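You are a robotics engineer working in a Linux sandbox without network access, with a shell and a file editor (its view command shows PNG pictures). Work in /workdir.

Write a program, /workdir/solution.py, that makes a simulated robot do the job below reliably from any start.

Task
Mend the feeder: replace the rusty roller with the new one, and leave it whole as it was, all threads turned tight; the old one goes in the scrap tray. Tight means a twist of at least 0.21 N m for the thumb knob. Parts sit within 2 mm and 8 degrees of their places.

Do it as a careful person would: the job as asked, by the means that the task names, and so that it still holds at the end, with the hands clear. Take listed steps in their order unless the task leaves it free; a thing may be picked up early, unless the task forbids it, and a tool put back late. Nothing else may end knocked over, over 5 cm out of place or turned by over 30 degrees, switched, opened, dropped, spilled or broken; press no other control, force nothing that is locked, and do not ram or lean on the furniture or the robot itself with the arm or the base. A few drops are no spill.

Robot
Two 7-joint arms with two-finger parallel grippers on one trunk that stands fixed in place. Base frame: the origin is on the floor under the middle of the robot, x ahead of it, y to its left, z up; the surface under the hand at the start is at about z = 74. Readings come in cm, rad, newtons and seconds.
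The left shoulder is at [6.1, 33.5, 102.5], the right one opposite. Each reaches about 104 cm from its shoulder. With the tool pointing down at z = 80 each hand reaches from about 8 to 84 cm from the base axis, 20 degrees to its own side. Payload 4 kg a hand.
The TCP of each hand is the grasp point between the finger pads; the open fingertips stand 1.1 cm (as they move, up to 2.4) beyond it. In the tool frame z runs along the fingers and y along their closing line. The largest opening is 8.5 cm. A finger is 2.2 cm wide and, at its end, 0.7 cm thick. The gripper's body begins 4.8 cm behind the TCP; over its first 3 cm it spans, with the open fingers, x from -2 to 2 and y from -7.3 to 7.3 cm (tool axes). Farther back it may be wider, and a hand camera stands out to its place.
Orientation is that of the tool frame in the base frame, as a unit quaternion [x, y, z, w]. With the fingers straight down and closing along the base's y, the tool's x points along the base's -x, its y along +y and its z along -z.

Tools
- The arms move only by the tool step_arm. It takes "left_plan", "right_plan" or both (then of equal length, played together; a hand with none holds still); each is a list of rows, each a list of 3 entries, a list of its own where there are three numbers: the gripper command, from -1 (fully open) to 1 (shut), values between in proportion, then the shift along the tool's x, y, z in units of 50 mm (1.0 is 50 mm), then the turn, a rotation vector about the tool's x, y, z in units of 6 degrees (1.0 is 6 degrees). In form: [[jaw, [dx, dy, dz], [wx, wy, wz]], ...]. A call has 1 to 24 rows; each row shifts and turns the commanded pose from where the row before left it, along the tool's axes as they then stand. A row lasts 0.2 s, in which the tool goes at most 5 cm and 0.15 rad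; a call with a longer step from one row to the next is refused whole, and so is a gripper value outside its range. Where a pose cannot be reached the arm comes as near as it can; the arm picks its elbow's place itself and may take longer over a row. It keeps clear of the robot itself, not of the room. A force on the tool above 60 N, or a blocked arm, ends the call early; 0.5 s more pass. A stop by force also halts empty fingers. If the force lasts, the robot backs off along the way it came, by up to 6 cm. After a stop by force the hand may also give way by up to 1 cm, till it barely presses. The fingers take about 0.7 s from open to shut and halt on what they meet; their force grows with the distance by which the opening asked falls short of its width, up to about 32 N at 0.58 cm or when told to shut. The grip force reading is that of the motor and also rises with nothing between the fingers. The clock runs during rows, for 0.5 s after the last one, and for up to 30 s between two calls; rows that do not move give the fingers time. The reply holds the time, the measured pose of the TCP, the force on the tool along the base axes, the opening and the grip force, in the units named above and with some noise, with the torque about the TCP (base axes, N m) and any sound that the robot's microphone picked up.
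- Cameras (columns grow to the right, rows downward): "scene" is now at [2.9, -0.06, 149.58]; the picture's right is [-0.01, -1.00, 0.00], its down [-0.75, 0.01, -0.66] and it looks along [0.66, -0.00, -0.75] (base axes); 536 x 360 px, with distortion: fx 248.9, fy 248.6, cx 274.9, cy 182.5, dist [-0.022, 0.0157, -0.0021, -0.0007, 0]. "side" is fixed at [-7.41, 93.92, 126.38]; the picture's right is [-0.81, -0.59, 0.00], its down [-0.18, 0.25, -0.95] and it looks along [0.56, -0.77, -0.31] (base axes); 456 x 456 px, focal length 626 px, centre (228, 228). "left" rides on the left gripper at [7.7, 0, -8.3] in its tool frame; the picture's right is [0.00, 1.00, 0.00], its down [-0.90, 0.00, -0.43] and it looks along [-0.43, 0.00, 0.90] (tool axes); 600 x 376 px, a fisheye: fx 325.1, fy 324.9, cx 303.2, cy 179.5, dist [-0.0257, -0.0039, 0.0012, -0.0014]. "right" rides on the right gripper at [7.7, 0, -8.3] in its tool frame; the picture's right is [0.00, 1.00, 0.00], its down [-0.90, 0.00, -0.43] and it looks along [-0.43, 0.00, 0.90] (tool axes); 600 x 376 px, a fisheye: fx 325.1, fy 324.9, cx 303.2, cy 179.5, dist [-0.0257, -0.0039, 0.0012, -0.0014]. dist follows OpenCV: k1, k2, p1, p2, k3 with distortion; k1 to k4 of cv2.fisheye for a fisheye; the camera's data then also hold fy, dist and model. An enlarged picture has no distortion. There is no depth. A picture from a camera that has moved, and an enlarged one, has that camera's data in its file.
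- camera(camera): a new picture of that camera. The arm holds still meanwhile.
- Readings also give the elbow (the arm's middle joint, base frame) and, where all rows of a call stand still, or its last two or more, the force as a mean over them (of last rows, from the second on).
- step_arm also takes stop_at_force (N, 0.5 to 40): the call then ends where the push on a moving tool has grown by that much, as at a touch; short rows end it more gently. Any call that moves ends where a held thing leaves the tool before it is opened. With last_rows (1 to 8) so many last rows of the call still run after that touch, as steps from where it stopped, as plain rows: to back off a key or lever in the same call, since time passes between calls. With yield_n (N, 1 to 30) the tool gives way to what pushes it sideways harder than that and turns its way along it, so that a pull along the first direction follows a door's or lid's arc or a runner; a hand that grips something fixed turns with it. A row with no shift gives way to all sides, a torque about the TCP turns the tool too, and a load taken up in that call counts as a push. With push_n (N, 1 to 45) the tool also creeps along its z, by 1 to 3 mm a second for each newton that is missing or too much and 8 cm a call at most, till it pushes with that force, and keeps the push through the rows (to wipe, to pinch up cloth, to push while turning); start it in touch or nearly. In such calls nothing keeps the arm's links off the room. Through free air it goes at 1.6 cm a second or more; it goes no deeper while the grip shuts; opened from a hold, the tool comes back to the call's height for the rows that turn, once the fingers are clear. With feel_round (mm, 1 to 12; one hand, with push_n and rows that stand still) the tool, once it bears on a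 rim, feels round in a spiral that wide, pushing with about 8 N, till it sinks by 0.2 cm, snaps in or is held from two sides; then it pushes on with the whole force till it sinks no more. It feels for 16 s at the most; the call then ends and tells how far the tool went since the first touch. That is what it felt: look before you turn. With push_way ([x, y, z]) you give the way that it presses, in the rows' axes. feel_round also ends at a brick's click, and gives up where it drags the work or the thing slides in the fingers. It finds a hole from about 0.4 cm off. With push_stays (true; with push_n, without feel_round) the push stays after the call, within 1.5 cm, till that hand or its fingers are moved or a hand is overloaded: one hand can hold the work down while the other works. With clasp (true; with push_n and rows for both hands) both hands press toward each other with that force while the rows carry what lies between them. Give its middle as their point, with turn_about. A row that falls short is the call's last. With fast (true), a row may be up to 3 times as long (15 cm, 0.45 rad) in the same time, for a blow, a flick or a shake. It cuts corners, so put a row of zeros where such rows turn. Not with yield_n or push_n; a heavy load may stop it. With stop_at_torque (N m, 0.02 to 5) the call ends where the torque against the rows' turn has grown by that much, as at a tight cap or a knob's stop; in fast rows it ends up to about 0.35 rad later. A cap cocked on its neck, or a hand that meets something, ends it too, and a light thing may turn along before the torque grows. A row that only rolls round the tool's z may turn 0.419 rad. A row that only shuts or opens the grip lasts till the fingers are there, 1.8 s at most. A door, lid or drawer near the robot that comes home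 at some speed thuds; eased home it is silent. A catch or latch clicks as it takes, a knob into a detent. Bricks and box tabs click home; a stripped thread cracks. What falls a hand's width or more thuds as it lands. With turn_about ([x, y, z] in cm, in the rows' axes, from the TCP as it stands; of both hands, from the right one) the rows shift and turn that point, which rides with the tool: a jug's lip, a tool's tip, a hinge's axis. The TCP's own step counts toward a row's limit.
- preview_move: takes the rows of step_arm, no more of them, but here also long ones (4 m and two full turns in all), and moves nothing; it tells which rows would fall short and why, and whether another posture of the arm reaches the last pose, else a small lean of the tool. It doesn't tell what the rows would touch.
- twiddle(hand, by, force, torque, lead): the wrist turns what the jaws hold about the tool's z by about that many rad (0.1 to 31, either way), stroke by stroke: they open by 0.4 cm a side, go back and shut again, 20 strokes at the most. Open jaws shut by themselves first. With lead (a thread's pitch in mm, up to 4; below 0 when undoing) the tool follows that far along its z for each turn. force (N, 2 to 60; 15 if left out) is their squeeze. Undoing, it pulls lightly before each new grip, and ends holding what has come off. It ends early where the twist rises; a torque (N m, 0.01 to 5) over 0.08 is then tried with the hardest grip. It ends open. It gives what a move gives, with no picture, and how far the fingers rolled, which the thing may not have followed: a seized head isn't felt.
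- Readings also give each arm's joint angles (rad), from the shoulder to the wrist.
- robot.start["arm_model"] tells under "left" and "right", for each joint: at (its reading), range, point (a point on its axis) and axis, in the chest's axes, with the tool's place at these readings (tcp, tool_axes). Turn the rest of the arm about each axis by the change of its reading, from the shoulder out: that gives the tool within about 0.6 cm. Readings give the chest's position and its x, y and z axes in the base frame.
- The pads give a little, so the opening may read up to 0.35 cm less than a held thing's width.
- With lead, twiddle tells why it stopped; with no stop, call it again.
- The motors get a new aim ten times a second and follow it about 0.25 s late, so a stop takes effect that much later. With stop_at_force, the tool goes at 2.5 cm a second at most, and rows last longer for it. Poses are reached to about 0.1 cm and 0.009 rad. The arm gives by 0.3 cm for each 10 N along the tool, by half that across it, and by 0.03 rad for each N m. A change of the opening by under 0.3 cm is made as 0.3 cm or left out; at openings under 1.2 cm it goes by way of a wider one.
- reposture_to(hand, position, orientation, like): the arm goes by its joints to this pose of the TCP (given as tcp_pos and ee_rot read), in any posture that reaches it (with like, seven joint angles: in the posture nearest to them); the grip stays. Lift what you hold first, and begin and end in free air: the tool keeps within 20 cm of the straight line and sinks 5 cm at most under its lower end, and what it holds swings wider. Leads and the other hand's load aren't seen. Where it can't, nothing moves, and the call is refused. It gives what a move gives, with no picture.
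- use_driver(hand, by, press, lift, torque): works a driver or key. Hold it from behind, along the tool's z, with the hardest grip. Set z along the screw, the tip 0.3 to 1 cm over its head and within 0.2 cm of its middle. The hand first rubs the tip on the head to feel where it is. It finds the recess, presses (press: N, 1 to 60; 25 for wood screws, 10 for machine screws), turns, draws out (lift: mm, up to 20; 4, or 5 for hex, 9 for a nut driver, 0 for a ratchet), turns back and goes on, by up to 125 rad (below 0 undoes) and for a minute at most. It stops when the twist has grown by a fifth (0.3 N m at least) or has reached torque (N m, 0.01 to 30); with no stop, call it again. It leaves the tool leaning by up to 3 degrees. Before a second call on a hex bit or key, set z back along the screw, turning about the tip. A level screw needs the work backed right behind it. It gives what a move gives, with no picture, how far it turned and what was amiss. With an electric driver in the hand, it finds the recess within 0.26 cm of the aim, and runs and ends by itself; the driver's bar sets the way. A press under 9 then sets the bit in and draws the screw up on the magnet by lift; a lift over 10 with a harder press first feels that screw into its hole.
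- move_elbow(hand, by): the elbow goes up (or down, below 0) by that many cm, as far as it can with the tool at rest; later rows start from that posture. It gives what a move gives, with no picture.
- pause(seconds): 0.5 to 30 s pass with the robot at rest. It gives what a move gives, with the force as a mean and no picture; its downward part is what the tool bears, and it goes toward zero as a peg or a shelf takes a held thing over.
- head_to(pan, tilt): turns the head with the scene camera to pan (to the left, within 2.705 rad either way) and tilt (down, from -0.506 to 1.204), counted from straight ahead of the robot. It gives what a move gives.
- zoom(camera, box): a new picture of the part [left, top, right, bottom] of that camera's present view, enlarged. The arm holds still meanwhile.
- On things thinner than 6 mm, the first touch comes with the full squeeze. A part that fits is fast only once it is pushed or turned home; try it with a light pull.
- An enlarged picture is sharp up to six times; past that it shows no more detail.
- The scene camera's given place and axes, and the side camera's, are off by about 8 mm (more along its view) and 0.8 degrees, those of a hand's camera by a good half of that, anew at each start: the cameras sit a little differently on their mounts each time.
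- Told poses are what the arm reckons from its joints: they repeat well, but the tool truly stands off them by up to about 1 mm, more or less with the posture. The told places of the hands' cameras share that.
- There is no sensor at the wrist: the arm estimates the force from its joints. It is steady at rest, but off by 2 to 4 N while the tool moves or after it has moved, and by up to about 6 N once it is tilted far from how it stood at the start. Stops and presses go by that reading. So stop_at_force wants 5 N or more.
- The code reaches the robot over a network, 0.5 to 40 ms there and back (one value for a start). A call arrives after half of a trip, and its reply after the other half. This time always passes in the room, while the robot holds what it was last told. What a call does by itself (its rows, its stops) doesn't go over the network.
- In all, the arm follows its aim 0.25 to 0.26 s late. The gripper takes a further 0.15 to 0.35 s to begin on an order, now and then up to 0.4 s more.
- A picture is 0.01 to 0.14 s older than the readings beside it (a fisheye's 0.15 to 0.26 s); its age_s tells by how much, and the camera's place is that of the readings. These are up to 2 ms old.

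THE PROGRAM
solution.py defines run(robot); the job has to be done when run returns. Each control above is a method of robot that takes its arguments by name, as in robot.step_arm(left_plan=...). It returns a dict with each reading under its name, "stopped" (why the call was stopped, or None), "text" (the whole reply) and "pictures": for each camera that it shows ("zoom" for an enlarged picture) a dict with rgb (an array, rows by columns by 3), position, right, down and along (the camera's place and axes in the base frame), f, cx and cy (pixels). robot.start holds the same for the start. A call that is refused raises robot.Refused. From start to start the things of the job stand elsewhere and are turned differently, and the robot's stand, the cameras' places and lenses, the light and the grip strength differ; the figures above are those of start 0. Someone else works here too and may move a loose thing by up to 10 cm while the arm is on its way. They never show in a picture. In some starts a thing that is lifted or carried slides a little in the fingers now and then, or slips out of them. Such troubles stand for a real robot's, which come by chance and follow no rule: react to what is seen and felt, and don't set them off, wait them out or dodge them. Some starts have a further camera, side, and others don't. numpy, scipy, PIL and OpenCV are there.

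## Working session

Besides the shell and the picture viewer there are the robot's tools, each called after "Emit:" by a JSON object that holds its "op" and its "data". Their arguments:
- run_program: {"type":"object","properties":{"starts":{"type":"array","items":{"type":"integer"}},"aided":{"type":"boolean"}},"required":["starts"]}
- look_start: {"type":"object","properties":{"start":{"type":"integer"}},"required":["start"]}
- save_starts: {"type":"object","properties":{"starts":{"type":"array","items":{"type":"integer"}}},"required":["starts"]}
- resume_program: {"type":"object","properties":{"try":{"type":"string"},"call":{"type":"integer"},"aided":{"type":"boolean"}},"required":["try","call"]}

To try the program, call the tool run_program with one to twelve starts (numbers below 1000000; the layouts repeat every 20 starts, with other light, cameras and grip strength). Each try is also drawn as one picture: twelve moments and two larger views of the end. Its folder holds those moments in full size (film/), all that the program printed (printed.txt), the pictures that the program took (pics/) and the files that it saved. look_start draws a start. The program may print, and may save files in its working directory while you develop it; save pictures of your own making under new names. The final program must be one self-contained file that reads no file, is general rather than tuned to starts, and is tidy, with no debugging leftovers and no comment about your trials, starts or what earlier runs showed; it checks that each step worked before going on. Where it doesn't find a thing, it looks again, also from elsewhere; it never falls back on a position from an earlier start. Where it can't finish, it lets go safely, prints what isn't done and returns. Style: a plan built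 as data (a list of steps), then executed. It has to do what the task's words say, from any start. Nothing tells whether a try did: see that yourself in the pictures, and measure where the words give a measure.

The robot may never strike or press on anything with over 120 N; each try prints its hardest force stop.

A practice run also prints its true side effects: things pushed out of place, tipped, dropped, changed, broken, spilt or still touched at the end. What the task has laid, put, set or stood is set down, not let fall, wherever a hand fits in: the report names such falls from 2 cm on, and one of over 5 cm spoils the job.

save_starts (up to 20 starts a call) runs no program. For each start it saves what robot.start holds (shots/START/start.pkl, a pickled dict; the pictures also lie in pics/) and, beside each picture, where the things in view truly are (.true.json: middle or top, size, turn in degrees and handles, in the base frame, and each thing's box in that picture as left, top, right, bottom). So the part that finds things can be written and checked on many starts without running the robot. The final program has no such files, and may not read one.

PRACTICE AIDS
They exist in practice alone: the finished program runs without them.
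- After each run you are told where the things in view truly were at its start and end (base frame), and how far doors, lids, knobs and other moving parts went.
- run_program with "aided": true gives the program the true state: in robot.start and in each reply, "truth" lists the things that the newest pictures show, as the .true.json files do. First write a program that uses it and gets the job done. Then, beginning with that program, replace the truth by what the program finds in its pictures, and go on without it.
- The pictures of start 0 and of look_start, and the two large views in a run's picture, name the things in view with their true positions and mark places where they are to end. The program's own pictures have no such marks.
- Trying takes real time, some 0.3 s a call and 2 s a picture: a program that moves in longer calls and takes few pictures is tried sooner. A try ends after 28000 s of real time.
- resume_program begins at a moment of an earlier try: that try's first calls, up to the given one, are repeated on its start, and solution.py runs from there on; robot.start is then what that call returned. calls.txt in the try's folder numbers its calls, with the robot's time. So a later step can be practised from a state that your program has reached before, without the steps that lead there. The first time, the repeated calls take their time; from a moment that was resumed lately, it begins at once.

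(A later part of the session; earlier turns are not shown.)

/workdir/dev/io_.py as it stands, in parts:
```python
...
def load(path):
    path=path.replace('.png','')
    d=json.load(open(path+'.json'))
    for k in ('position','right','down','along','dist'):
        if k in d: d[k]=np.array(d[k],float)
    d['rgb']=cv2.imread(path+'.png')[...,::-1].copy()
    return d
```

```bash
cd /workdir && ls && ls dev runs && cat dev/motion.py
```

```text
dev
lib0.py
mont.py
pics
runs
shots
solution.py
start0
v
dev:
D0.npy
col.py
io_.py
m0.npy
m15.npy
m3.npy
m6.npy
motion.py
t1.py
t2.py
v0.py
v1.py
vision.py

runs:
002_start0
003_start0
004_start0
005_start0
006_start0
007_start0
008_start0
009_start0
009_start15
009_start3
009_start6
import numpy as np
from scipy.spatial.transform import Rotation
DOWN = np.diag([-1.0, 1.0, -1.0])
UP = np.array([0.0, 0.0, 1.0])
def rot(v): return Rotation.from_rotvec(v).as_matrix()
def frame(p=(0,0,0), R=np.eye(3)):
    T=np.eye(4); T[:3,:3]=R; T[:3,3]=p; return T
def hand_axes(yaw, lean=(0,0)): return rot([lean[0],lean[1],0])@rot([0,0,yaw])@DOWN
def yaw_and_lean(R):
    axis=np.cross(-UP,R[:,2]); s=np.linalg.norm(axis)
    lean=axis/max(s,1e-9)*np.arctan2(s,-R[2,2])
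    M=rot(-lean)@R@DOWN
    return np.arctan2(M[1,0],M[0,0]), lean[:2]
def wrap(a,period=2*np.pi): return (a+period/2)%period-period/2
class Arm:
    def __init__(s,robot,side):
        s.robot,s.side=robot,side; s.r=robot.start; s.sign=1 if side=='left' else -1
        s.aim=s.pose(); s.jaw=1-2*min(s.r[side+'_grip_width'],8.5)/8.5 if s.r[side+'_gripper_force']<5 else 1
    def pose(s): return frame(s.r[s.side+'_tcp_pos'],Rotation.from_quat(s.r[s.side+'_ee_rot']).as_matrix())
    def show(s,tag):
        r=s.r;h=s.side; y,l=yaw_and_lean(s.pose()[:3,:3])
        print('%-26s'%tag,'t',r['clock'],r[h+'_tcp_pos'],'yaw %.1f'%np.degrees(y),np.degrees(l).round(1),'F',r[h+'_ft_force'],'T',r[h+'_ft_torque'],'w',r[h+'_grip_width'],r[h+'_gripper_force'],(r['stopped'] or '')[:70])
        for l in r['text'].split('\n'):
            if not l.startswith(('clock','left_','right_','chest','head pan','left joints','right joints','stopped')): print('    >>',l)
    def play(s,rows,**kw):
        s.r=s.robot.step_arm(**{s.side+'_plan':rows},**kw)
    def go(s,goal,step=3.0,rest=1,**kw):
        y0,l0=yaw_and_lean(s.aim[:3,:3]); y1,l1=yaw_and_lean(goal[:3,:3])
        guess=s.sign*(2.4-s.r[s.side+'_joint angles'][6]); y0=guess+wrap(y0-guess)
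        mid=s.sign*np.radians(125); y1=mid+wrap(y1-mid)
        if abs(wrap(y1-y0))<0.2: y1=y0+wrap(y1-y0)
        n=int(max(1,np.ceil(np.linalg.norm(goal[:3,3]-s.aim[:3,3])/step),np.ceil((abs(y1-y0)+np.linalg.norm(l1-l0))/0.14)))
        rows=[]; a=s.aim; p0=s.aim[:3,3]
        for t in np.arange(1,n+1)/n:
            b=frame(p0+t*(goal[:3,3]-p0),hand_axes(y0+t*(y1-y0),l0+t*(l1-l0))); d=np.linalg.inv(a)@b
            rows.append([s.jaw,list(d[:3,3]/5),list(Rotation.from_matrix(d[:3,:3]).as_rotvec()/np.radians(6))]); a=b
        rows+=[[s.jaw,[0,0,0],[0,0,0]]]*rest
        s.aim=goal
        for i in range(0,len(rows),24):
            s.play(rows[i:i+24],**kw)
            if s.r['stopped'] or 'out of reach' in s.r['text']: s.aim=s.pose(); break
        if kw: s.aim=s.pose()
        s.show('go %s'%goal[:3,3].round(2))
    def grip(s,w):
        s.jaw=float(np.clip(1-2*w/8.5,-1,1)); s.play([[s.jaw,[0,0,0],[0,0,0]]]*2); s.show('grip %s'%w)
    def look_pose(s,P,yaw,dist,angle=15,lean=(0,0)):
        R=hand_axes(yaw,lean); a=np.radians(angle)
        return frame(np.array(P)-R@(np.array([7.7,0,-8.3])+dist*np.array([-np.sin(a),0,np.cos(a)])),R)
    def zoom_at(s,p,half=90):
        T=s.pose(); d=T[:3,:3].T@(np.array(p)-T[:3,3])-[7.7,0,-8.3]
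        x=d[1]; y=d@[-0.902,0,-0.431]; z=d@[-0.431,0,0.902]
        th=np.arctan2(np.hypot(x,y),z); k=th*(1-0.0257*th**2)/max(np.hypot(x,y),1e-9)
        u=np.clip(303+325*k*x,half,600-half); v=np.clip(180+325*k*y,half,376-half)
        return s.robot.zoom(camera=s.side,box=[int(u-half),int(v-half),int(u+half),int(v+half)])
def truth(r):
    return {t['name']:t for t in r.get('truth',[]) if 'centre' in t}
```

```bash
cd /workdir && cat dev/vision.py && cat dev/io_.py && cat mont.py && cat solution.py | tail -80
```

```text
import cv2
import numpy as np
from scipy.optimize import least_squares
from motion import *

def moved(T, d):
    """T shifted by d[:3] and turned by d[3:], both in its own axes."""
    return T @ frame(d[:3], rot(d[3:]))

def carry(T, P):
    return P @ T[:3, :3].T + T[:3, 3]

def ramp(x, low, high):
    return np.clip((x - low) / (high - low), 0, 1)

TINTS = {
    'yellow': lambda a, b, v: ramp(b, 0.6, 1.0) * ramp(a, 0.62, 0.48),
    'red': lambda a, b, v: ramp(a - b, 0.25, 0.55),
    'rust': lambda a, b, v: ramp(a, 0.25, 0.4) * ramp(a - b, 0.6, 0.4) * ramp(b - a, 0.4, 0.2),
    'grey': lambda a, b, v: ramp(np.abs(a) + np.abs(b), 0.26, 0.12),
}

class View:
    def __init__(self, picture, mount=np.zeros(6), cast=(0, 0)):
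        self.picture = picture
        u, _, v = np.linalg.svd(np.column_stack([picture[k] for k in ('right', 'down', 'along')]))
        self.told = frame(picture['position'], u @ v)
        self.pose = moved(self.told, mount)
        self.focal = np.array([picture['f'], picture.get('fy', picture['f'])])
        self.middle = np.array([picture['cx'], picture['cy']])
        self.rgb = cv2.GaussianBlur(picture['rgb'].astype(np.float32), (0, 0), 0.9)
        self.size = np.array(self.rgb.shape[1::-1])
        log = np.log(self.rgb + 3)
        self.chroma = (log[..., 0] - log[..., 1] - cast[0], log[..., 1] - log[..., 2] - cast[1], self.rgb.mean(2))
        self.tints = {}

    def tint(self, name):
        if name not in self.tints:
            self.tints[name] = TINTS[name](*self.chroma).astype(np.float32)
        return self.tints[name]

    def pixels(self, P, pose=None):
        pose = self.pose if pose is None else pose
        q = (P - pose[:3, 3]) @ pose[:3, :3]
        xy = q[..., :2] / np.maximum(q[..., 2:], 1e-3)
        model, k = self.picture.get('model'), self.picture.get('dist')
        if model:
            r = np.linalg.norm(xy, axis=-1, keepdims=True) + 1e-9
            if model == 'fisheye':
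                t = np.arctan(r)
                xy = xy / r * t * np.polyval([k[3], k[2], k[1], k[0], 1], t * t)
            else:
                xy = xy * np.polyval([k[4], k[1], k[0], 1], r * r)
        return xy * self.focal + self.middle

    def shows(self, uv, margin=1):
        return ((uv > margin) & (uv < self.size - 1 - margin)).all(-1)

def sample(image, uv):
    uv = np.clip(uv, -1e4, 1e4).astype(np.float32)
    return cv2.remap(image, uv[..., 0], uv[..., 1], cv2.INTER_LINEAR, borderMode=cv2.BORDER_REPLICATE)

X, Y, Z = np.eye(3)
def edge_line(a, b, face1, face2, rim=True):
    a, b = np.array(a, float), np.array(b, float)
    n = max(3, int(np.linalg.norm(b - a) / 0.2))
    t = (np.arange(n)[:, None] + 0.5) / n
    return [(p, (b - a) / np.linalg.norm(b - a), face1, face2, rim, False) for p in a + t * (b - a)]

def edge_ring(x, z, radius, slope1, slope2, rim=True, n=None):
    """slope: elevation of the two faces' normals, degrees"""
    n = n or max(14, int(radius * 32))
    out = []
    for a in np.arange(n) * 2 * np.pi / n:
        r = np.array([np.cos(a), np.sin(a), 0])
        f1, f2 = (r * np.cos(s) + Z * np.sin(s) for s in np.radians([slope1, slope2]))
        out.append((x * X + z * Z + radius * r, np.cross(Z, r), f1, f2, rim, False))
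    return out

def edge_wall(z0, z1, radius):
    out = []
    for a in np.arange(48) * np.pi / 24:
        r, f1, f2 = (np.array([np.cos(b), np.sin(b), 0]) for b in (a, a - np.pi / 48, a + np.pi / 48))
        out += [(z * Z + radius * r, Z, f1, f2, True, True) for z in np.linspace(z0, z1, 6)[1:-1]]
    return out

def edge_box(half):
    out = []
    for i in range(3):
        along, u, v = np.roll(np.eye(3), i, axis=0)
        for s in (-1, 1):
            for t in (-1, 1):
                middle = (s * u + t * v) * half
                out += edge_line(middle - along * half, middle + along * half, s * u, t * v)
    return out

class Shape:
    def __init__(self, tint, edges):
        self.tint = tint
        self.points, self.tangents, self.face1, self.face2, self.rim, self.smooth = map(np.array, zip(*edges))

    def match(self, view, pose, reach, outline_only=False):
        """For each visible edge point: the point, where the picture has that edge, its normal, strength."""
        eye = carry(np.linalg.inv(pose), view.pose[:3, 3])
        sight = eye - self.points
        depth = np.linalg.norm(sight, axis=1)
        c1, c2 = (sight * self.face1).sum(1) / depth, (sight * self.face2).sum(1) / depth
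        outline = (c1 * c2 < 0) & self.rim
        scale = view.focal[0] / depth.mean()
        uv = view.pixels(carry(pose, self.points))
        seen = outline if outline_only else outline | ((np.minimum(c1, c2) > 0.12) & ~self.smooth)
        seen &= view.shows(uv, 3)
        if seen.sum() < 8: return None
        P, uv, outline = self.points[seen], uv[seen], outline[seen]
        along = view.pixels(carry(pose, P + 0.01 * self.tangents[seen])) - uv
        along /= np.linalg.norm(along, axis=1, keepdims=True) + 1e-12
        normal = along[:, ::-1] * [1, -1]
        out = view.pixels(carry(pose, P + 0.01 * (self.face1 + self.face2)[seen])) - uv
        normal *= np.where((out * normal).sum(1) < 0, -1, 1)[:, None]
        reach = max(reach * scale, 2.0)
        pitch = max(0.5, reach / 16)
        gap = max(1, round(1.2 / pitch))
        s = np.arange(-round(reach / pitch) - gap - 1, round(reach / pitch) + gap + 2) * pitch
        grid = uv[:, None] + s[None, :, None] * normal[:, None]
        side = 0.04 * scale * along[:, None]
        rgb = sum(sample(view.rgb, grid + k * side) for k in (-1, 0, 1)) / 3
        tint = sample(view.tint(self.tint), grid)
        step = np.linalg.norm(rgb[:, 2 * gap:] - rgb[:, :-2 * gap], axis=2) / (rgb.mean((1, 2))[:, None] + 10)
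        fall = np.maximum(tint[:, :-2 * gap] - tint[:, 2 * gap:], 0) * outline[:, None]
        s = s[gap:-gap]
        strength = np.sqrt(step) * (0.15 if outline_only else 1) + fall
        peak = (step[:, 1:-1] >= step[:, :-2]) & (step[:, 1:-1] >= step[:, 2:])
        merit = (strength * np.exp(-0.5 * (s / reach) ** 2))[:, 1:-1] * (peak | outline_only)
        k, i = merit.argmax(1) + 1, np.arange(len(P))
        low, top, high = step[i, k - 1], step[i, k], step[i, k + 1]
        shift = np.clip(0.5 * (high - low) / np.maximum(2 * top - low - high, 1e-6), -0.5, 0.5)
        found = uv + (s[k] + shift * pitch)[:, None] * normal
        weight = ramp(fall[i, k], 0.1, 0.5) + 0.1 * ramp(top, 0.03, 0.15) if outline_only else ramp(top, 0.03, 0.15)
        return Match(view, P, found, normal / scale, weight * (merit.max(1) > 0))

class Match:
    def __init__(self, view, points, found, normal, weight):
        self.view, self.points, self.found, self.normal, self.weight = view, points, found, normal, weight
    def misses(self, pose, camera=None):
        return ((self.view.pixels(carry(pose, self.points), camera) - self.found) * self.normal).sum(1)

def fit(shape, views, start, slack, reaches, basis=None):
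    """slack: 6 sigmas in the axes `basis` (default: base axes) about the part's middle"""
    basis = np.eye(3) if basis is None else basis
    slack = np.array(slack, float); free = np.flatnonzero(slack)
    def pose_of(x):
        d = np.zeros(6); d[free] = x
        return frame(start[:3, 3] + basis @ d[:3], rot(basis @ d[3:]) @ start[:3, :3])
    x = np.zeros(len(free))
    for reach in reaches:
        matches = [m for m in (shape.match(v, pose_of(x), reach, reach > 0.25) for v in views) if m]
        if not matches: return start, 0.0
        weight = np.concatenate([m.weight for m in matches])
        misses = lambda x: np.concatenate([m.misses(pose_of(x)) for m in matches])
        e = misses(x)
        J = np.column_stack([(misses(x + 1e-4 * u) - e) / 1e-4 for u in np.eye(len(x))])
        dx = np.zeros(len(x))
        for c in (1.0, 0.6, 0.4, 0.3):
            w = weight / (1 + ((e + J @ dx) / (c * reach)) ** 2) ** 2 / reach ** 2
            dx = -np.linalg.solve((J.T * w) @ J + np.diag(slack[free] ** -2), (J.T * w) @ e + x / slack[free] ** 2)
        x = x + dx
    return pose_of(x), float(np.mean(weight * np.exp(-0.5 * (misses(x) / 0.025) ** 2)))

BAR = Shape('yellow', edge_box(np.array([6, 1.2, 0.4])) + [e for s in (-1, 1) for x, r in ((-4.8, 0.335), (0, 0.435), (4.8, 0.335)) for e in edge_ring(x, 0.4 * s, r, 90 * s, 90 * s, False)])

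def draw(shape, view, pose, gain=1.5):
    im = np.clip(view.picture['rgb'][..., ::-1] * gain, 0, 255).astype(np.uint8).copy()
    m = shape.match(view, pose, 0.06)
    if m:
        e = m.misses(pose)
        for u, w, d in zip(view.pixels(carry(pose, m.points)), m.weight, e):
            cv2.circle(im, tuple(np.round(u * 16).astype(int)), 20, (0, 255, 0) if w > 0.5 and abs(d) < 0.03 else (255, 0, 255), -1, cv2.LINE_AA, 4)
    return im

def slide_onto(shape, view, pose, reach, ignore=None):
    """Shift the pose across the line of sight to where its outline covers its colour best."""
    depth = (pose[:3, 3] - view.pose[:3, 3]) @ view.pose[:3, 2]
    scale = view.focal[0] / depth
    k = min(1.0, 12 / scale)
    gain = 2 * view.tint(shape.tint) - 1 + (view.tint(ignore) if ignore else 0)
    gain = cv2.resize(gain, None, fx=k, fy=k, interpolation=cv2.INTER_AREA)
    hull = cv2.convexHull(view.pixels(carry(pose, shape.points)).astype(np.float32))[:, 0] * k
    pad = int(reach * scale * k) + 1
    corner = np.floor(hull.min(0)) - pad
    size = (np.ceil(hull.max(0)) + pad - corner).astype(int)
    window = cv2.warpAffine(gain, np.c_[np.eye(2), -corner], tuple(size), borderValue=-0.3)
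    mask = cv2.fillConvexPoly(np.zeros(size[::-1] - 2 * pad, np.float32), np.round(hull - corner - pad).astype(int), 1)
    cover = cv2.matchTemplate(window, mask, cv2.TM_CCORR) / mask.sum()
    _, best, _, at = cv2.minMaxLoc(cover)
    shift = view.pose[:3, :2] @ (np.array(at) - pad) / (k * scale)
    return frame(pose[:3, 3] + shift, pose[:3, :3]), best

def calibrate(shape, views, poses, mount, target, height_slack=1e-3):
    matches = [shape.match(v, p, 0.05) for v, p in zip(views, poses)]
    n = len(views)
    def target_of(x):
        return frame(target[:3, 3] + x[6:9], rot([0, 0, x[9]]) @ target[:3, :3])
    def errors(x):
        out = [x[:3] / 0.5, x[3:6] / 0.008, x[6:10] / [5, 5, height_slack, 1]]
        for m, d in zip(matches, x[10:].reshape(n, 6)):
            e = m.misses(frame(d[:3]) @ moved(target_of(x), np.r_[0, 0, 0, d[3:]]), moved(m.view.told, x[:6]))
            keep = m.weight * (abs(m.misses(poses[matches.index(m)])) < 0.025)
            out += [e * keep / 0.04, d[:3] / 0.03, d[3:] / 0.002]
        return np.concatenate(out)
    x = least_squares(errors, np.r_[mount, np.zeros(4 + 6 * n)], x_scale='jac').x
    return x[:6], target_of(x), x[10:].reshape(n, 6)
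import json, cv2, numpy as np
def load(path):
    path=path.replace('.png','')
    d=json.load(open(path+'.json'))
    for k in ('position','right','down','along','dist'):
        if k in d: d[k]=np.array(d[k],float)
    d['rgb']=cv2.imread(path+'.png')[...,::-1].copy()
    return d
import sys,cv2,numpy as np,glob
def mont(files,out,cols=3,h=480,flip=False):
    ims=[]
    for f in files:
        im=cv2.imread(f) if isinstance(f,str) else f
        if flip: im=im[::-1,::-1].copy()
        im=cv2.resize(im,(int(im.shape[1]*h/im.shape[0]),h),interpolation=cv2.INTER_AREA if im.shape[0]>h else cv2.INTER_CUBIC)
        if isinstance(f,str): cv2.putText(im,'/'.join(f.split('/')[-3::2])[:-4],(4,14),0,0.45,(0,255,255),1)
        ims.append(im)
    W=max(i.shape[1] for i in ims)
    ims=[np.pad(i,((0,0),(0,W-i.shape[1]),(0,0))) for i in ims]
    while len(ims)%cols: ims.append(np.zeros_like(ims[0]))
    cv2.imwrite(out,np.vstack([np.hstack(ims[i:i+cols]) for i in range(0,len(ims),cols)]))
if __name__=='__main__':
    mont(sys.argv[4:],sys.argv[1],int(sys.argv[2]),int(sys.argv[3]))
from scipy.spatial.transform import Rotation
DOWN = np.diag([-1.0, 1.0, -1.0])
UP = np.array([0.0, 0.0, 1.0])
def rot(v): return Rotation.from_rotvec(v).as_matrix()
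def frame(p=(0,0,0), R=np.eye(3)):
    T=np.eye(4); T[:3,:3]=R; T[:3,3]=p; return T
def hand_axes(yaw, lean=(0,0)): return rot([lean[0],lean[1],0])@rot([0,0,yaw])@DOWN
def yaw_and_lean(R):
    axis=np.cross(-UP,R[:,2]); s=np.linalg.norm(axis)
    lean=axis/max(s,1e-9)*np.arctan2(s,-R[2,2])
    M=rot(-lean)@R@DOWN
    return np.arctan2(M[1,0],M[0,0]), lean[:2]
def wrap(a,period=2*np.pi): return (a+period/2)%period-period/2
class Arm:
    def __init__(s,robot,side):
        s.robot,s.side=robot,side; s.r=robot.start; s.sign=1 if side=='left' else -1
        s.aim=s.pose(); s.jaw=1-2*min(s.r[side+'_grip_width'],8.5)/8.5 if s.r[side+'_gripper_force']<5 else 1
    def pose(s): return frame(s.r[s.side+'_tcp_pos'],Rotation.from_quat(s.r[s.side+'_ee_rot']).as_matrix())
    def show(s,tag):
        r=s.r;h=s.side; y,l=yaw_and_lean(s.pose()[:3,:3])
        print('%-26s'%tag,'t',r['clock'],r[h+'_tcp_pos'],'yaw %.1f'%np.degrees(y),np.degrees(l).round(1),'F',r[h+'_ft_force'],'T',r[h+'_ft_torque'],'w',r[h+'_grip_width'],r[h+'_gripper_force'],(r['stopped'] or '')[:70])
        for l in r['text'].split('\n'):
            if not l.startswith(('clock','left_','right_','chest','head pan','left joints','right joints','stopped')): print('    >>',l)
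    def play(s,rows,**kw):
        s.r=s.robot.step_arm(**{s.side+'_plan':rows},**kw)
    def go(s,goal,step=3.0,rest=1,**kw):
        y0,l0=yaw_and_lean(s.aim[:3,:3]); y1,l1=yaw_and_lean(goal[:3,:3])
        guess=s.sign*(2.4-s.r[s.side+'_joint angles'][6]); y0=guess+wrap(y0-guess)
        mid=s.sign*np.radians(125); y1=mid+wrap(y1-mid)
        if abs(wrap(y1-y0))<0.2: y1=y0+wrap(y1-y0)
        n=int(max(1,np.ceil(np.linalg.norm(goal[:3,3]-s.aim[:3,3])/step),np.ceil((abs(y1-y0)+np.linalg.norm(l1-l0))/0.14)))
        rows=[]; a=s.aim; p0=s.aim[:3,3]
        for t in np.arange(1,n+1)/n:
            b=frame(p0+t*(goal[:3,3]-p0),hand_axes(y0+t*(y1-y0),l0+t*(l1-l0))); d=np.linalg.inv(a)@b
            rows.append([s.jaw,list(d[:3,3]/5),list(Rotation.from_matrix(d[:3,:3]).as_rotvec()/np.radians(6))]); a=b
        rows+=[[s.jaw,[0,0,0],[0,0,0]]]*rest
        s.aim=goal
        for i in range(0,len(rows),24):
            s.play(rows[i:i+24],**kw)
            if s.r['stopped'] or 'out of reach' in s.r['text']: s.aim=s.pose(); break
        if kw: s.aim=s.pose()
        s.show('go %s'%goal[:3,3].round(2))
    def grip(s,w):
        s.jaw=float(np.clip(1-2*w/8.5,-1,1)); s.play([[s.jaw,[0,0,0],[0,0,0]]]*2); s.show('grip %s'%w)
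    def look_pose(s,P,yaw,dist,angle=15,lean=(0,0)):
        R=hand_axes(yaw,lean); a=np.radians(angle)
        return frame(np.array(P)-R@(np.array([7.7,0,-8.3])+dist*np.array([-np.sin(a),0,np.cos(a)])),R)
    def zoom_at(s,p,half=90):
        T=s.pose(); d=T[:3,:3].T@(np.array(p)-T[:3,3])-[7.7,0,-8.3]
        x=d[1]; y=d@[-0.902,0,-0.431]; z=d@[-0.431,0,0.902]
        th=np.arctan2(np.hypot(x,y),z); k=th*(1-0.0257*th**2)/max(np.hypot(x,y),1e-9)
        u=np.clip(303+325*k*x,half,600-half); v=np.clip(180+325*k*y,half,376-half)
        return s.robot.zoom(camera=s.side,box=[int(u-half),int(v-half),int(u+half),int(v+half)])
def truth(r):
    return {t['name']:t for t in r.get('truth',[]) if 'centre' in t}
import pickle
def run(robot):
    a=Arm(robot,'right'); l=Arm(robot,'left')
    c=np.array(truth(robot.start)['keeper bar']['centre'])+[0,0,0.4]
    l.go(frame([30,42,108],DOWN))
    out=[]
    def keep(tag,r): out.append((tag,r['pictures'],{k:v for k,v in r.items() if k not in ('pictures','text')}))
    keep('scene',robot.camera(camera='scene'))
    a.go(frame([c[0]-15,c[1]-5,100],DOWN),rest=3); keep('wide',robot.camera(camera='right'))
    first=True
    for yaw,dist,ang in ((0,23,25),(0,15,15),(-90,15,25),(-90,23,25),(-180,20,25),(-45,17,20)):
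        a.go(a.look_pose(c,np.radians(yaw),dist,ang),rest=0 if first else 3)
        half=int(min(188,325*8/dist))
        if first:
            keep('early',a.zoom_at(c,half)); a.r=robot.pause(seconds=0.6)
        keep('cal',a.zoom_at(c,half))
        if first: keep('big',a.zoom_at(c,188)); keep('fish',robot.camera(camera='right'))
        first=False
    a.go(a.look_pose(c,0,20,25,(0,-0.5)),rest=3); keep('tilt',a.zoom_at(c,140))
    a.grip(0)
    k=c+[0,-4.8,1.6]
    a.go(frame(k+[0,0,6],DOWN)); a.go(frame(k+[0,0,3.2],DOWN)); a.go(frame(k+[0,0,1.5],DOWN),step=0.1,stop_at_force=5)
    a.r=robot.pause(seconds=0.5); a.show('touch'); out.append(('touch',None,{k:v for k,v in a.r.items() if k not in ('pictures','text')}))
    a.go(frame(k+[0,0,6],DOWN))
    pickle.dump((c,out),open('cal.pkl','wb'))
```

```bash
cd /workdir && cat dev/t2.py; ls shots/0 shots/0/pics; cat shots/0/pics/000_scene.true.json | python3 -c "
import json,sys
d=json.load(sys.stdin)
for t in (d if isinstance(d,list) else d.get('things',d)): print(t)
"; python3 mont.py v/a.png 4 300 shots/{0,1,2,3,4,5,6,7,8,9,10,11}/pics/*scene.png
```

```text
import sys,pickle,time; sys.path.insert(0,'/workdir')
from vision import *; from mont import mont
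np.set_printoptions(precision=3,suppress=True,linewidth=160)
E=edge_box(np.array([6, 1.2, 0.4])) + [e for s in (-1, 1) for x, r in ((-4.8, 0.335), (0, 0.435), (4.8, 0.335)) for e in edge_ring(x, 0.4 * s, r, 90 * s, 90 * s, False)]
B2=Shape('yellow',[e for e in E if e[0][0]<2.5])
for s in (0,6,15,3):
    c,out=pickle.load(open(f'/workdir/runs/009_start{s}/cal.pkl','rb'))
    T0=frame(c-[0,0,0.4],rot([0,0,-np.pi/2])); print('start',s)
    V=[];P=[]
    for tag,p,r in out:
        if tag not in('cal','tilt'): continue
        v=View(list(p.values())[0])
        T,b=slide_onto(BAR,v,T0,2.0,'red')
        T,q=fit(BAR,[v],T,[1,1,1,.02,.02,.03],[0.5,0.3,0.15,0.08])
        T,q=fit(B2,[v],T,[1,1,1,.03,.03,.03],[0.08,0.05,0.05]); V.append(v);P.append(T); print(round(b,2),round(q,2),end=' | ')
    print()
    for sel,hs in (([0,1,2,3,4,5,6],1),([0,1,2,3,4,5,6],1e-3),([0,1,2,3],1e-3),([0,1,2],1e-3),([0,1,2,4],1e-3)):
        t=time.time()
        m,T,d=calibrate(B2,[V[i] for i in sel],[P[i] for i in sel],np.zeros(6),T0,hs)
        print(sel,m[:3],np.degrees(m[3:]),'bar',T[:3,3]-T0[:3,3],np.degrees(np.arctan2(T[1,0],T[0,0])).round(2),'max d',abs(d[:,:3]).max().round(3),'%.2fs'%(time.time()-t))
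        if len(sel)==7 and hs<1: print(np.c_[d[:,:3],np.degrees(d[:,3:])]); np.save(f'/workdir/dev/m{s}.npy',m)
shots/0:
pics
start.pkl

shots/0/pics:
000_left.json
000_left.png
000_left.true.json
000_right.json
000_right.png
000_right.true.json
000_scene.json
000_scene.png
000_scene.true.json
000_side.json
000_side.png
000_side.true.json
{'name': 'new roller', 'centre': [77.4, -18.7, 74.7], 'size': [4.0, 4.0, 1.4], 'yaw': 84.0, 'tilt': 0, 'foot_top_z': [74.0, 75.4], 'box': [312, 164, 322, 173]}
{'name': 'keeper bar', 'centre': [61.3, -1.0, 81.3], 'size': [12.0, 2.4, 0.8], 'yaw': -90.0, 'tilt': 0, 'foot_top_z': [80.9, 81.7], 'box': [258, 184, 292, 191]}
{'name': 'thumb knob', 'centre': [61.3, -5.8, 82.5], 'size': [3.0, 3.0, 1.6], 'yaw': -90.0, 'tilt': 0, 'foot_top_z': [81.7, 83.3], 'box': [285, 181, 293, 189]}
{'name': 'rusty roller', 'centre': [61.3, -1.0, 80.1], 'size': [4.0, 4.0, 1.4], 'yaw': -90.0, 'tilt': 0, 'foot_top_z': [79.4, 80.8], 'box': [270, 191, 281, 195]}
{'name': 'scrap tray', 'top': [63.1, 25.0, 74.4], 'size': [11.0, 8.0], 'yaw': -90.0}
{'name': 'scrap tray', 'centre': [63.1, 25.0, 75.4], 'size': [12.0, 9.0, 2.8], 'yaw': -90.0, 'tilt': 0, 'foot_top_z': [74.0, 76.8], 'box': [189, 183, 225, 205]}
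```

View /workdir/v/a.png

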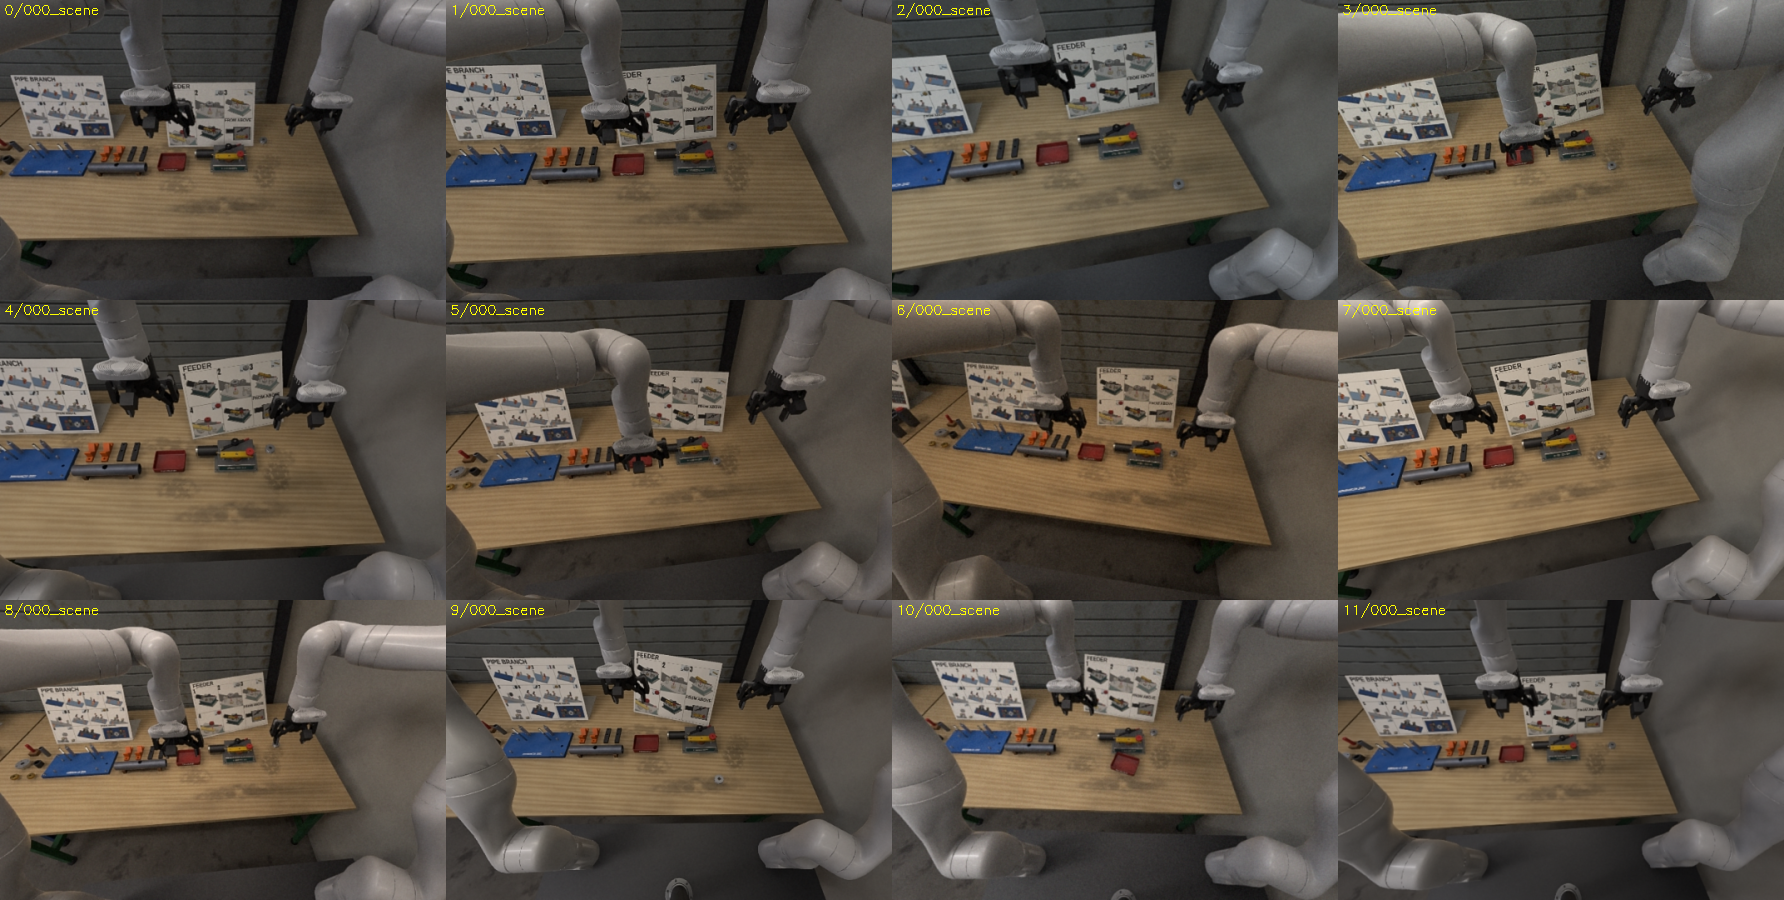

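```bash
cd /workdir && python3 - <<'E'
import json,pickle
for s in range(20):
    d=json.load(open(f'shots/{s}/pics/000_scene.true.json'))
    d=d if isinstance(d,list) else d.get('things')
    t={x['name']:x for x in d if 'centre' in x}
    st=pickle.load(open(f'shots/{s}/start.pkl','rb'))
    print(s,[(n[:5],t[n]['centre'][:2],t[n]['yaw']) for n in ('keeper bar','new roller','scrap tray') if n in t], 'R',st['right_tcp_pos'],st['right_joint angles'][6],'L',st['left_tcp_pos'],st['left_joint angles'][6], st['chest position'], list(st['pictures']))
print(st.keys())
E
ls runs/003_start0/pics runs/004_start0/pics | head -120 | grep png | tr '\n' ' '
```

```text
0 [('keepe', [61.3, -1.0], -90.0), ('new r', [77.4, -18.7], 84.0), ('scrap', [63.1, 25.0], -90.0)] R [48.79, -24.01, 107.36] 2.477 L [43.2, 15.53, 112.22] 2.613 [0.0, 0.0, 102.48] ['scene', 'right', 'left', 'side']
1 [('keepe', [56.3, -11.0], -90.0), ('new r', [66.5, -28.0], -153.0), ('scrap', [58.1, 15.0], -90.0)] R [41.04, -20.75, 110.69] 2.527 L [44.45, 11.61, 104.86] 2.433 [-0.01, -0.01, 102.48] ['scene', 'right', 'left', 'side']
2 [('keepe', [56.3, -11.0], -90.0), ('new r', [37.8, -29.2], 97.0), ('scrap', [58.1, 15.0], -90.0)] R [43.85, -32.12, 105.21] 2.416 L [45.14, 8.39, 112.31] 2.484 [0.01, -0.0, 102.47] ['scene', 'right', 'left', 'side']
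3 [('keepe', [56.3, -16.0], -90.0), ('new r', [46.7, -29.8], -7.0), ('scrap', [58.1, 10.0], -90.0)] R [46.6, -40.65, 104.91] -2.553 L [37.53, 2.43, 102.08] 2.346 [0.02, -0.0, 102.49] ['scene', 'right', 'left', 'side']
4 [('keepe', [51.3, -6.0], -90.0), ('new r', [58.6, -20.7], 150.0), ('scrap', [53.1, 20.0], -90.0)] R [41.66, -19.4, 107.04] 2.564 L [42.99, 16.46, 111.58] 2.623 [-0.0, 0.0, 102.47] ['scene', 'right', 'left', 'side']
5 [('keepe', [61.3, -16.0], -90.0), ('new r', [57.9, -26.5], 154.0), ('scrap', [63.1, 10.0], -90.0)] R [43.57, -32.47, 111.86] 2.632 L [37.33, 4.47, 103.65] 2.267 [0.0, -0.0, 102.46] ['scene', 'right', 'left', 'side']
6 [('keepe', [66.3, -1.0], -90.0), ('new r', [73.6, -14.6], -88.0), ('scrap', [68.1, 25.0], -90.0)] R [51.81, -16.41, 102.04] 2.498 L [47.86, 25.66, 106.1] 2.688 [0.01, -0.01, 102.46] ['scene', 'right', 'left', 'side']
7 [('keepe', [61.3, -11.0], -90.0), ('new r', [56.4, -27.4], -23.0), ('scrap', [63.1, 15.0], -90.0)] R [44.17, -31.72, 105.33] 2.416 L [52.0, 15.58, 102.12] 2.599 [-0.02, -0.0, 102.48] ['scene', 'right', 'left', 'side']
8 [('keepe', [66.3, -11.0], -90.0), ('new r', [74.3, -32.6], -162.0), ('scrap', [68.1, 15.0], -90.0)] R [48.08, -25.32, 103.62] 2.449 L [44.68, 11.19, 104.15] 2.409 [-0.0, 0.01, 102.48] ['scene', 'right', 'left', 'side']
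9 [('keepe', [51.3, -11.0], -90.0), ('new r', [34.2, -17.9], -55.0), ('scrap', [53.1, 15.0], -90.0)] R [47.65, -26.17, 104.7] 2.45 L [51.79, 16.51, 104.04] 2.553 [-0.0, -0.01, 102.48] ['scene', 'right', 'left', 'side']
10 [('keepe', [56.3, -1.0], -90.0), ('new r', [67.0, -14.7], -165.0), ('scrap', [46.5, 0.5], -109.0)] R [49.13, -23.24, 103.28] 2.546 L [51.37, 17.68, 103.4] 2.599 [-0.01, 0.01, 102.5] ['scene', 'right', 'left', 'side']
11 [('keepe', [51.3, -1.0], -90.0), ('new r', [56.0, -27.1], 155.0), ('scrap', [53.1, 25.0], -90.0)] R [42.01, -18.8, 109.73] 2.489 L [43.98, 13.39, 110.42] 2.527 [-0.01, 0.01, 102.47] ['scene', 'right', 'left', 'side']
12 [('keepe', [51.3, -1.0], -90.0), ('new r', [48.1, -22.6], -118.0), ('scrap', [53.1, 25.0], -90.0)] R [42.11, -18.38, 110.9] 2.482 L [42.32, 18.08, 107.57] 2.656 [-0.0, -0.02, 102.49] ['scene', 'right', 'left', 'side']
13 [('keepe', [56.3, -6.0], -90.0), ('new r', [43.3, -20.4], -73.0), ('scrap', [58.1, 20.0], -90.0)] R [46.86, -27.45, 103.04] 2.468 L [43.53, 14.84, 105.32] 2.574 [0.01, -0.0, 102.5] ['scene', 'right', 'left', 'side']
14 [('keepe', [56.3, -16.0], -90.0), ('new r', [55.0, -30.6], -58.0), ('scrap', [58.1, 10.0], -90.0)] R [46.46, -42.09, 103.2] -2.634 L [54.0, 6.17, 111.89] 2.548 [0.0, -0.01, 102.5] ['scene', 'right', 'left', 'side']
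15 [('keepe', [51.3, -11.0], -90.0), ('new r', [39.0, -6.4], 109.0), ('scrap', [53.1, 15.0], -90.0)] R [38.17, -25.65, 112.04] 2.368 L [43.64, 14.54, 106.75] 2.531 [0.01, 0.0, 102.46] ['scene', 'right', 'left', 'side']
16 [('keepe', [66.3, -11.0], -90.0), ('new r', [60.4, -8.4], -15.0), ('scrap', [68.1, 15.0], -90.0)] R [48.8, -23.96, 105.96] 2.513 L [44.55, 11.37, 108.43] 2.484 [-0.0, 0.0, 102.49] ['scene', 'right', 'left', 'side']
17 [('keepe', [61.3, -1.0], -90.0), ('new r', [71.5, -14.2], -101.0), ('scrap', [63.1, 25.0], -90.0)] R [42.76, -16.97, 107.02] 2.51 L [48.43, 24.65, 104.41] 2.421 [0.0, 0.02, 102.47] ['scene', 'right', 'left', 'side']
18 [('keepe', [61.3, -1.0], -90.0), ('new r', [77.4, -9.3], 59.0), ('scrap', [63.1, 25.0], -90.0)] R [43.17, -15.72, 111.43] 2.562 L [40.62, 21.56, 110.55] 2.775 [-0.02, 0.01, 102.49] ['scene', 'right', 'left', 'side']
19 [('keepe', [61.3, -1.0], -90.0), ('new r', [75.2, -19.6], 57.0), ('scrap', [63.1, 25.0], -90.0)] R [48.93, -23.63, 102.17] 2.477 L [42.06, 18.79, 111.59] 2.377 [-0.01, -0.0, 102.48] ['scene', 'right', 'left', 'side']
dict_keys(['stopped', 'text', 'clock', 'left_tcp_pos', 'left_ee_rot', 'left_ft_force', 'left_ft_torque', 'left_grip_width', 'left_gripper_force', 'left_joint angles', 'left_elbow', 'right_tcp_pos', 'right_ee_rot', 'right_ft_force', 'right_ft_torque', 'right_grip_width', 'right_gripper_force', 'right_joint angles', 'right_elbow', 'chest position', 'chest axes', 'head pan, tilt', 'pictures', 'arm_model'])
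000_left.png 000_right.png 000_scene.png 000_side.png 002_zoom.png 003_zoom.png 004_zoom.png 005_zoom.png 006_zoom.png 009_right.png 010_zoom.png 011_zoom.png 012_zoom.png 013_zoom.png 016_zoom.png 017_zoom.png 018_zoom.png 019_zoom.png 023_zoom.png 000_left.png 000_right.png 000_scene.png 000_side.png 051_zoom.png 053_zoom.png 056_zoom.png 059_zoom.png 062_zoom.png 
```

```bash
cd /workdir && python3 mont.py v/a.png 3 560 runs/003_start0/pics/01[6-9]*.png runs/003_start0/pics/023*.png runs/006_start0/pics/107*.png
```

```text
(no output)
```

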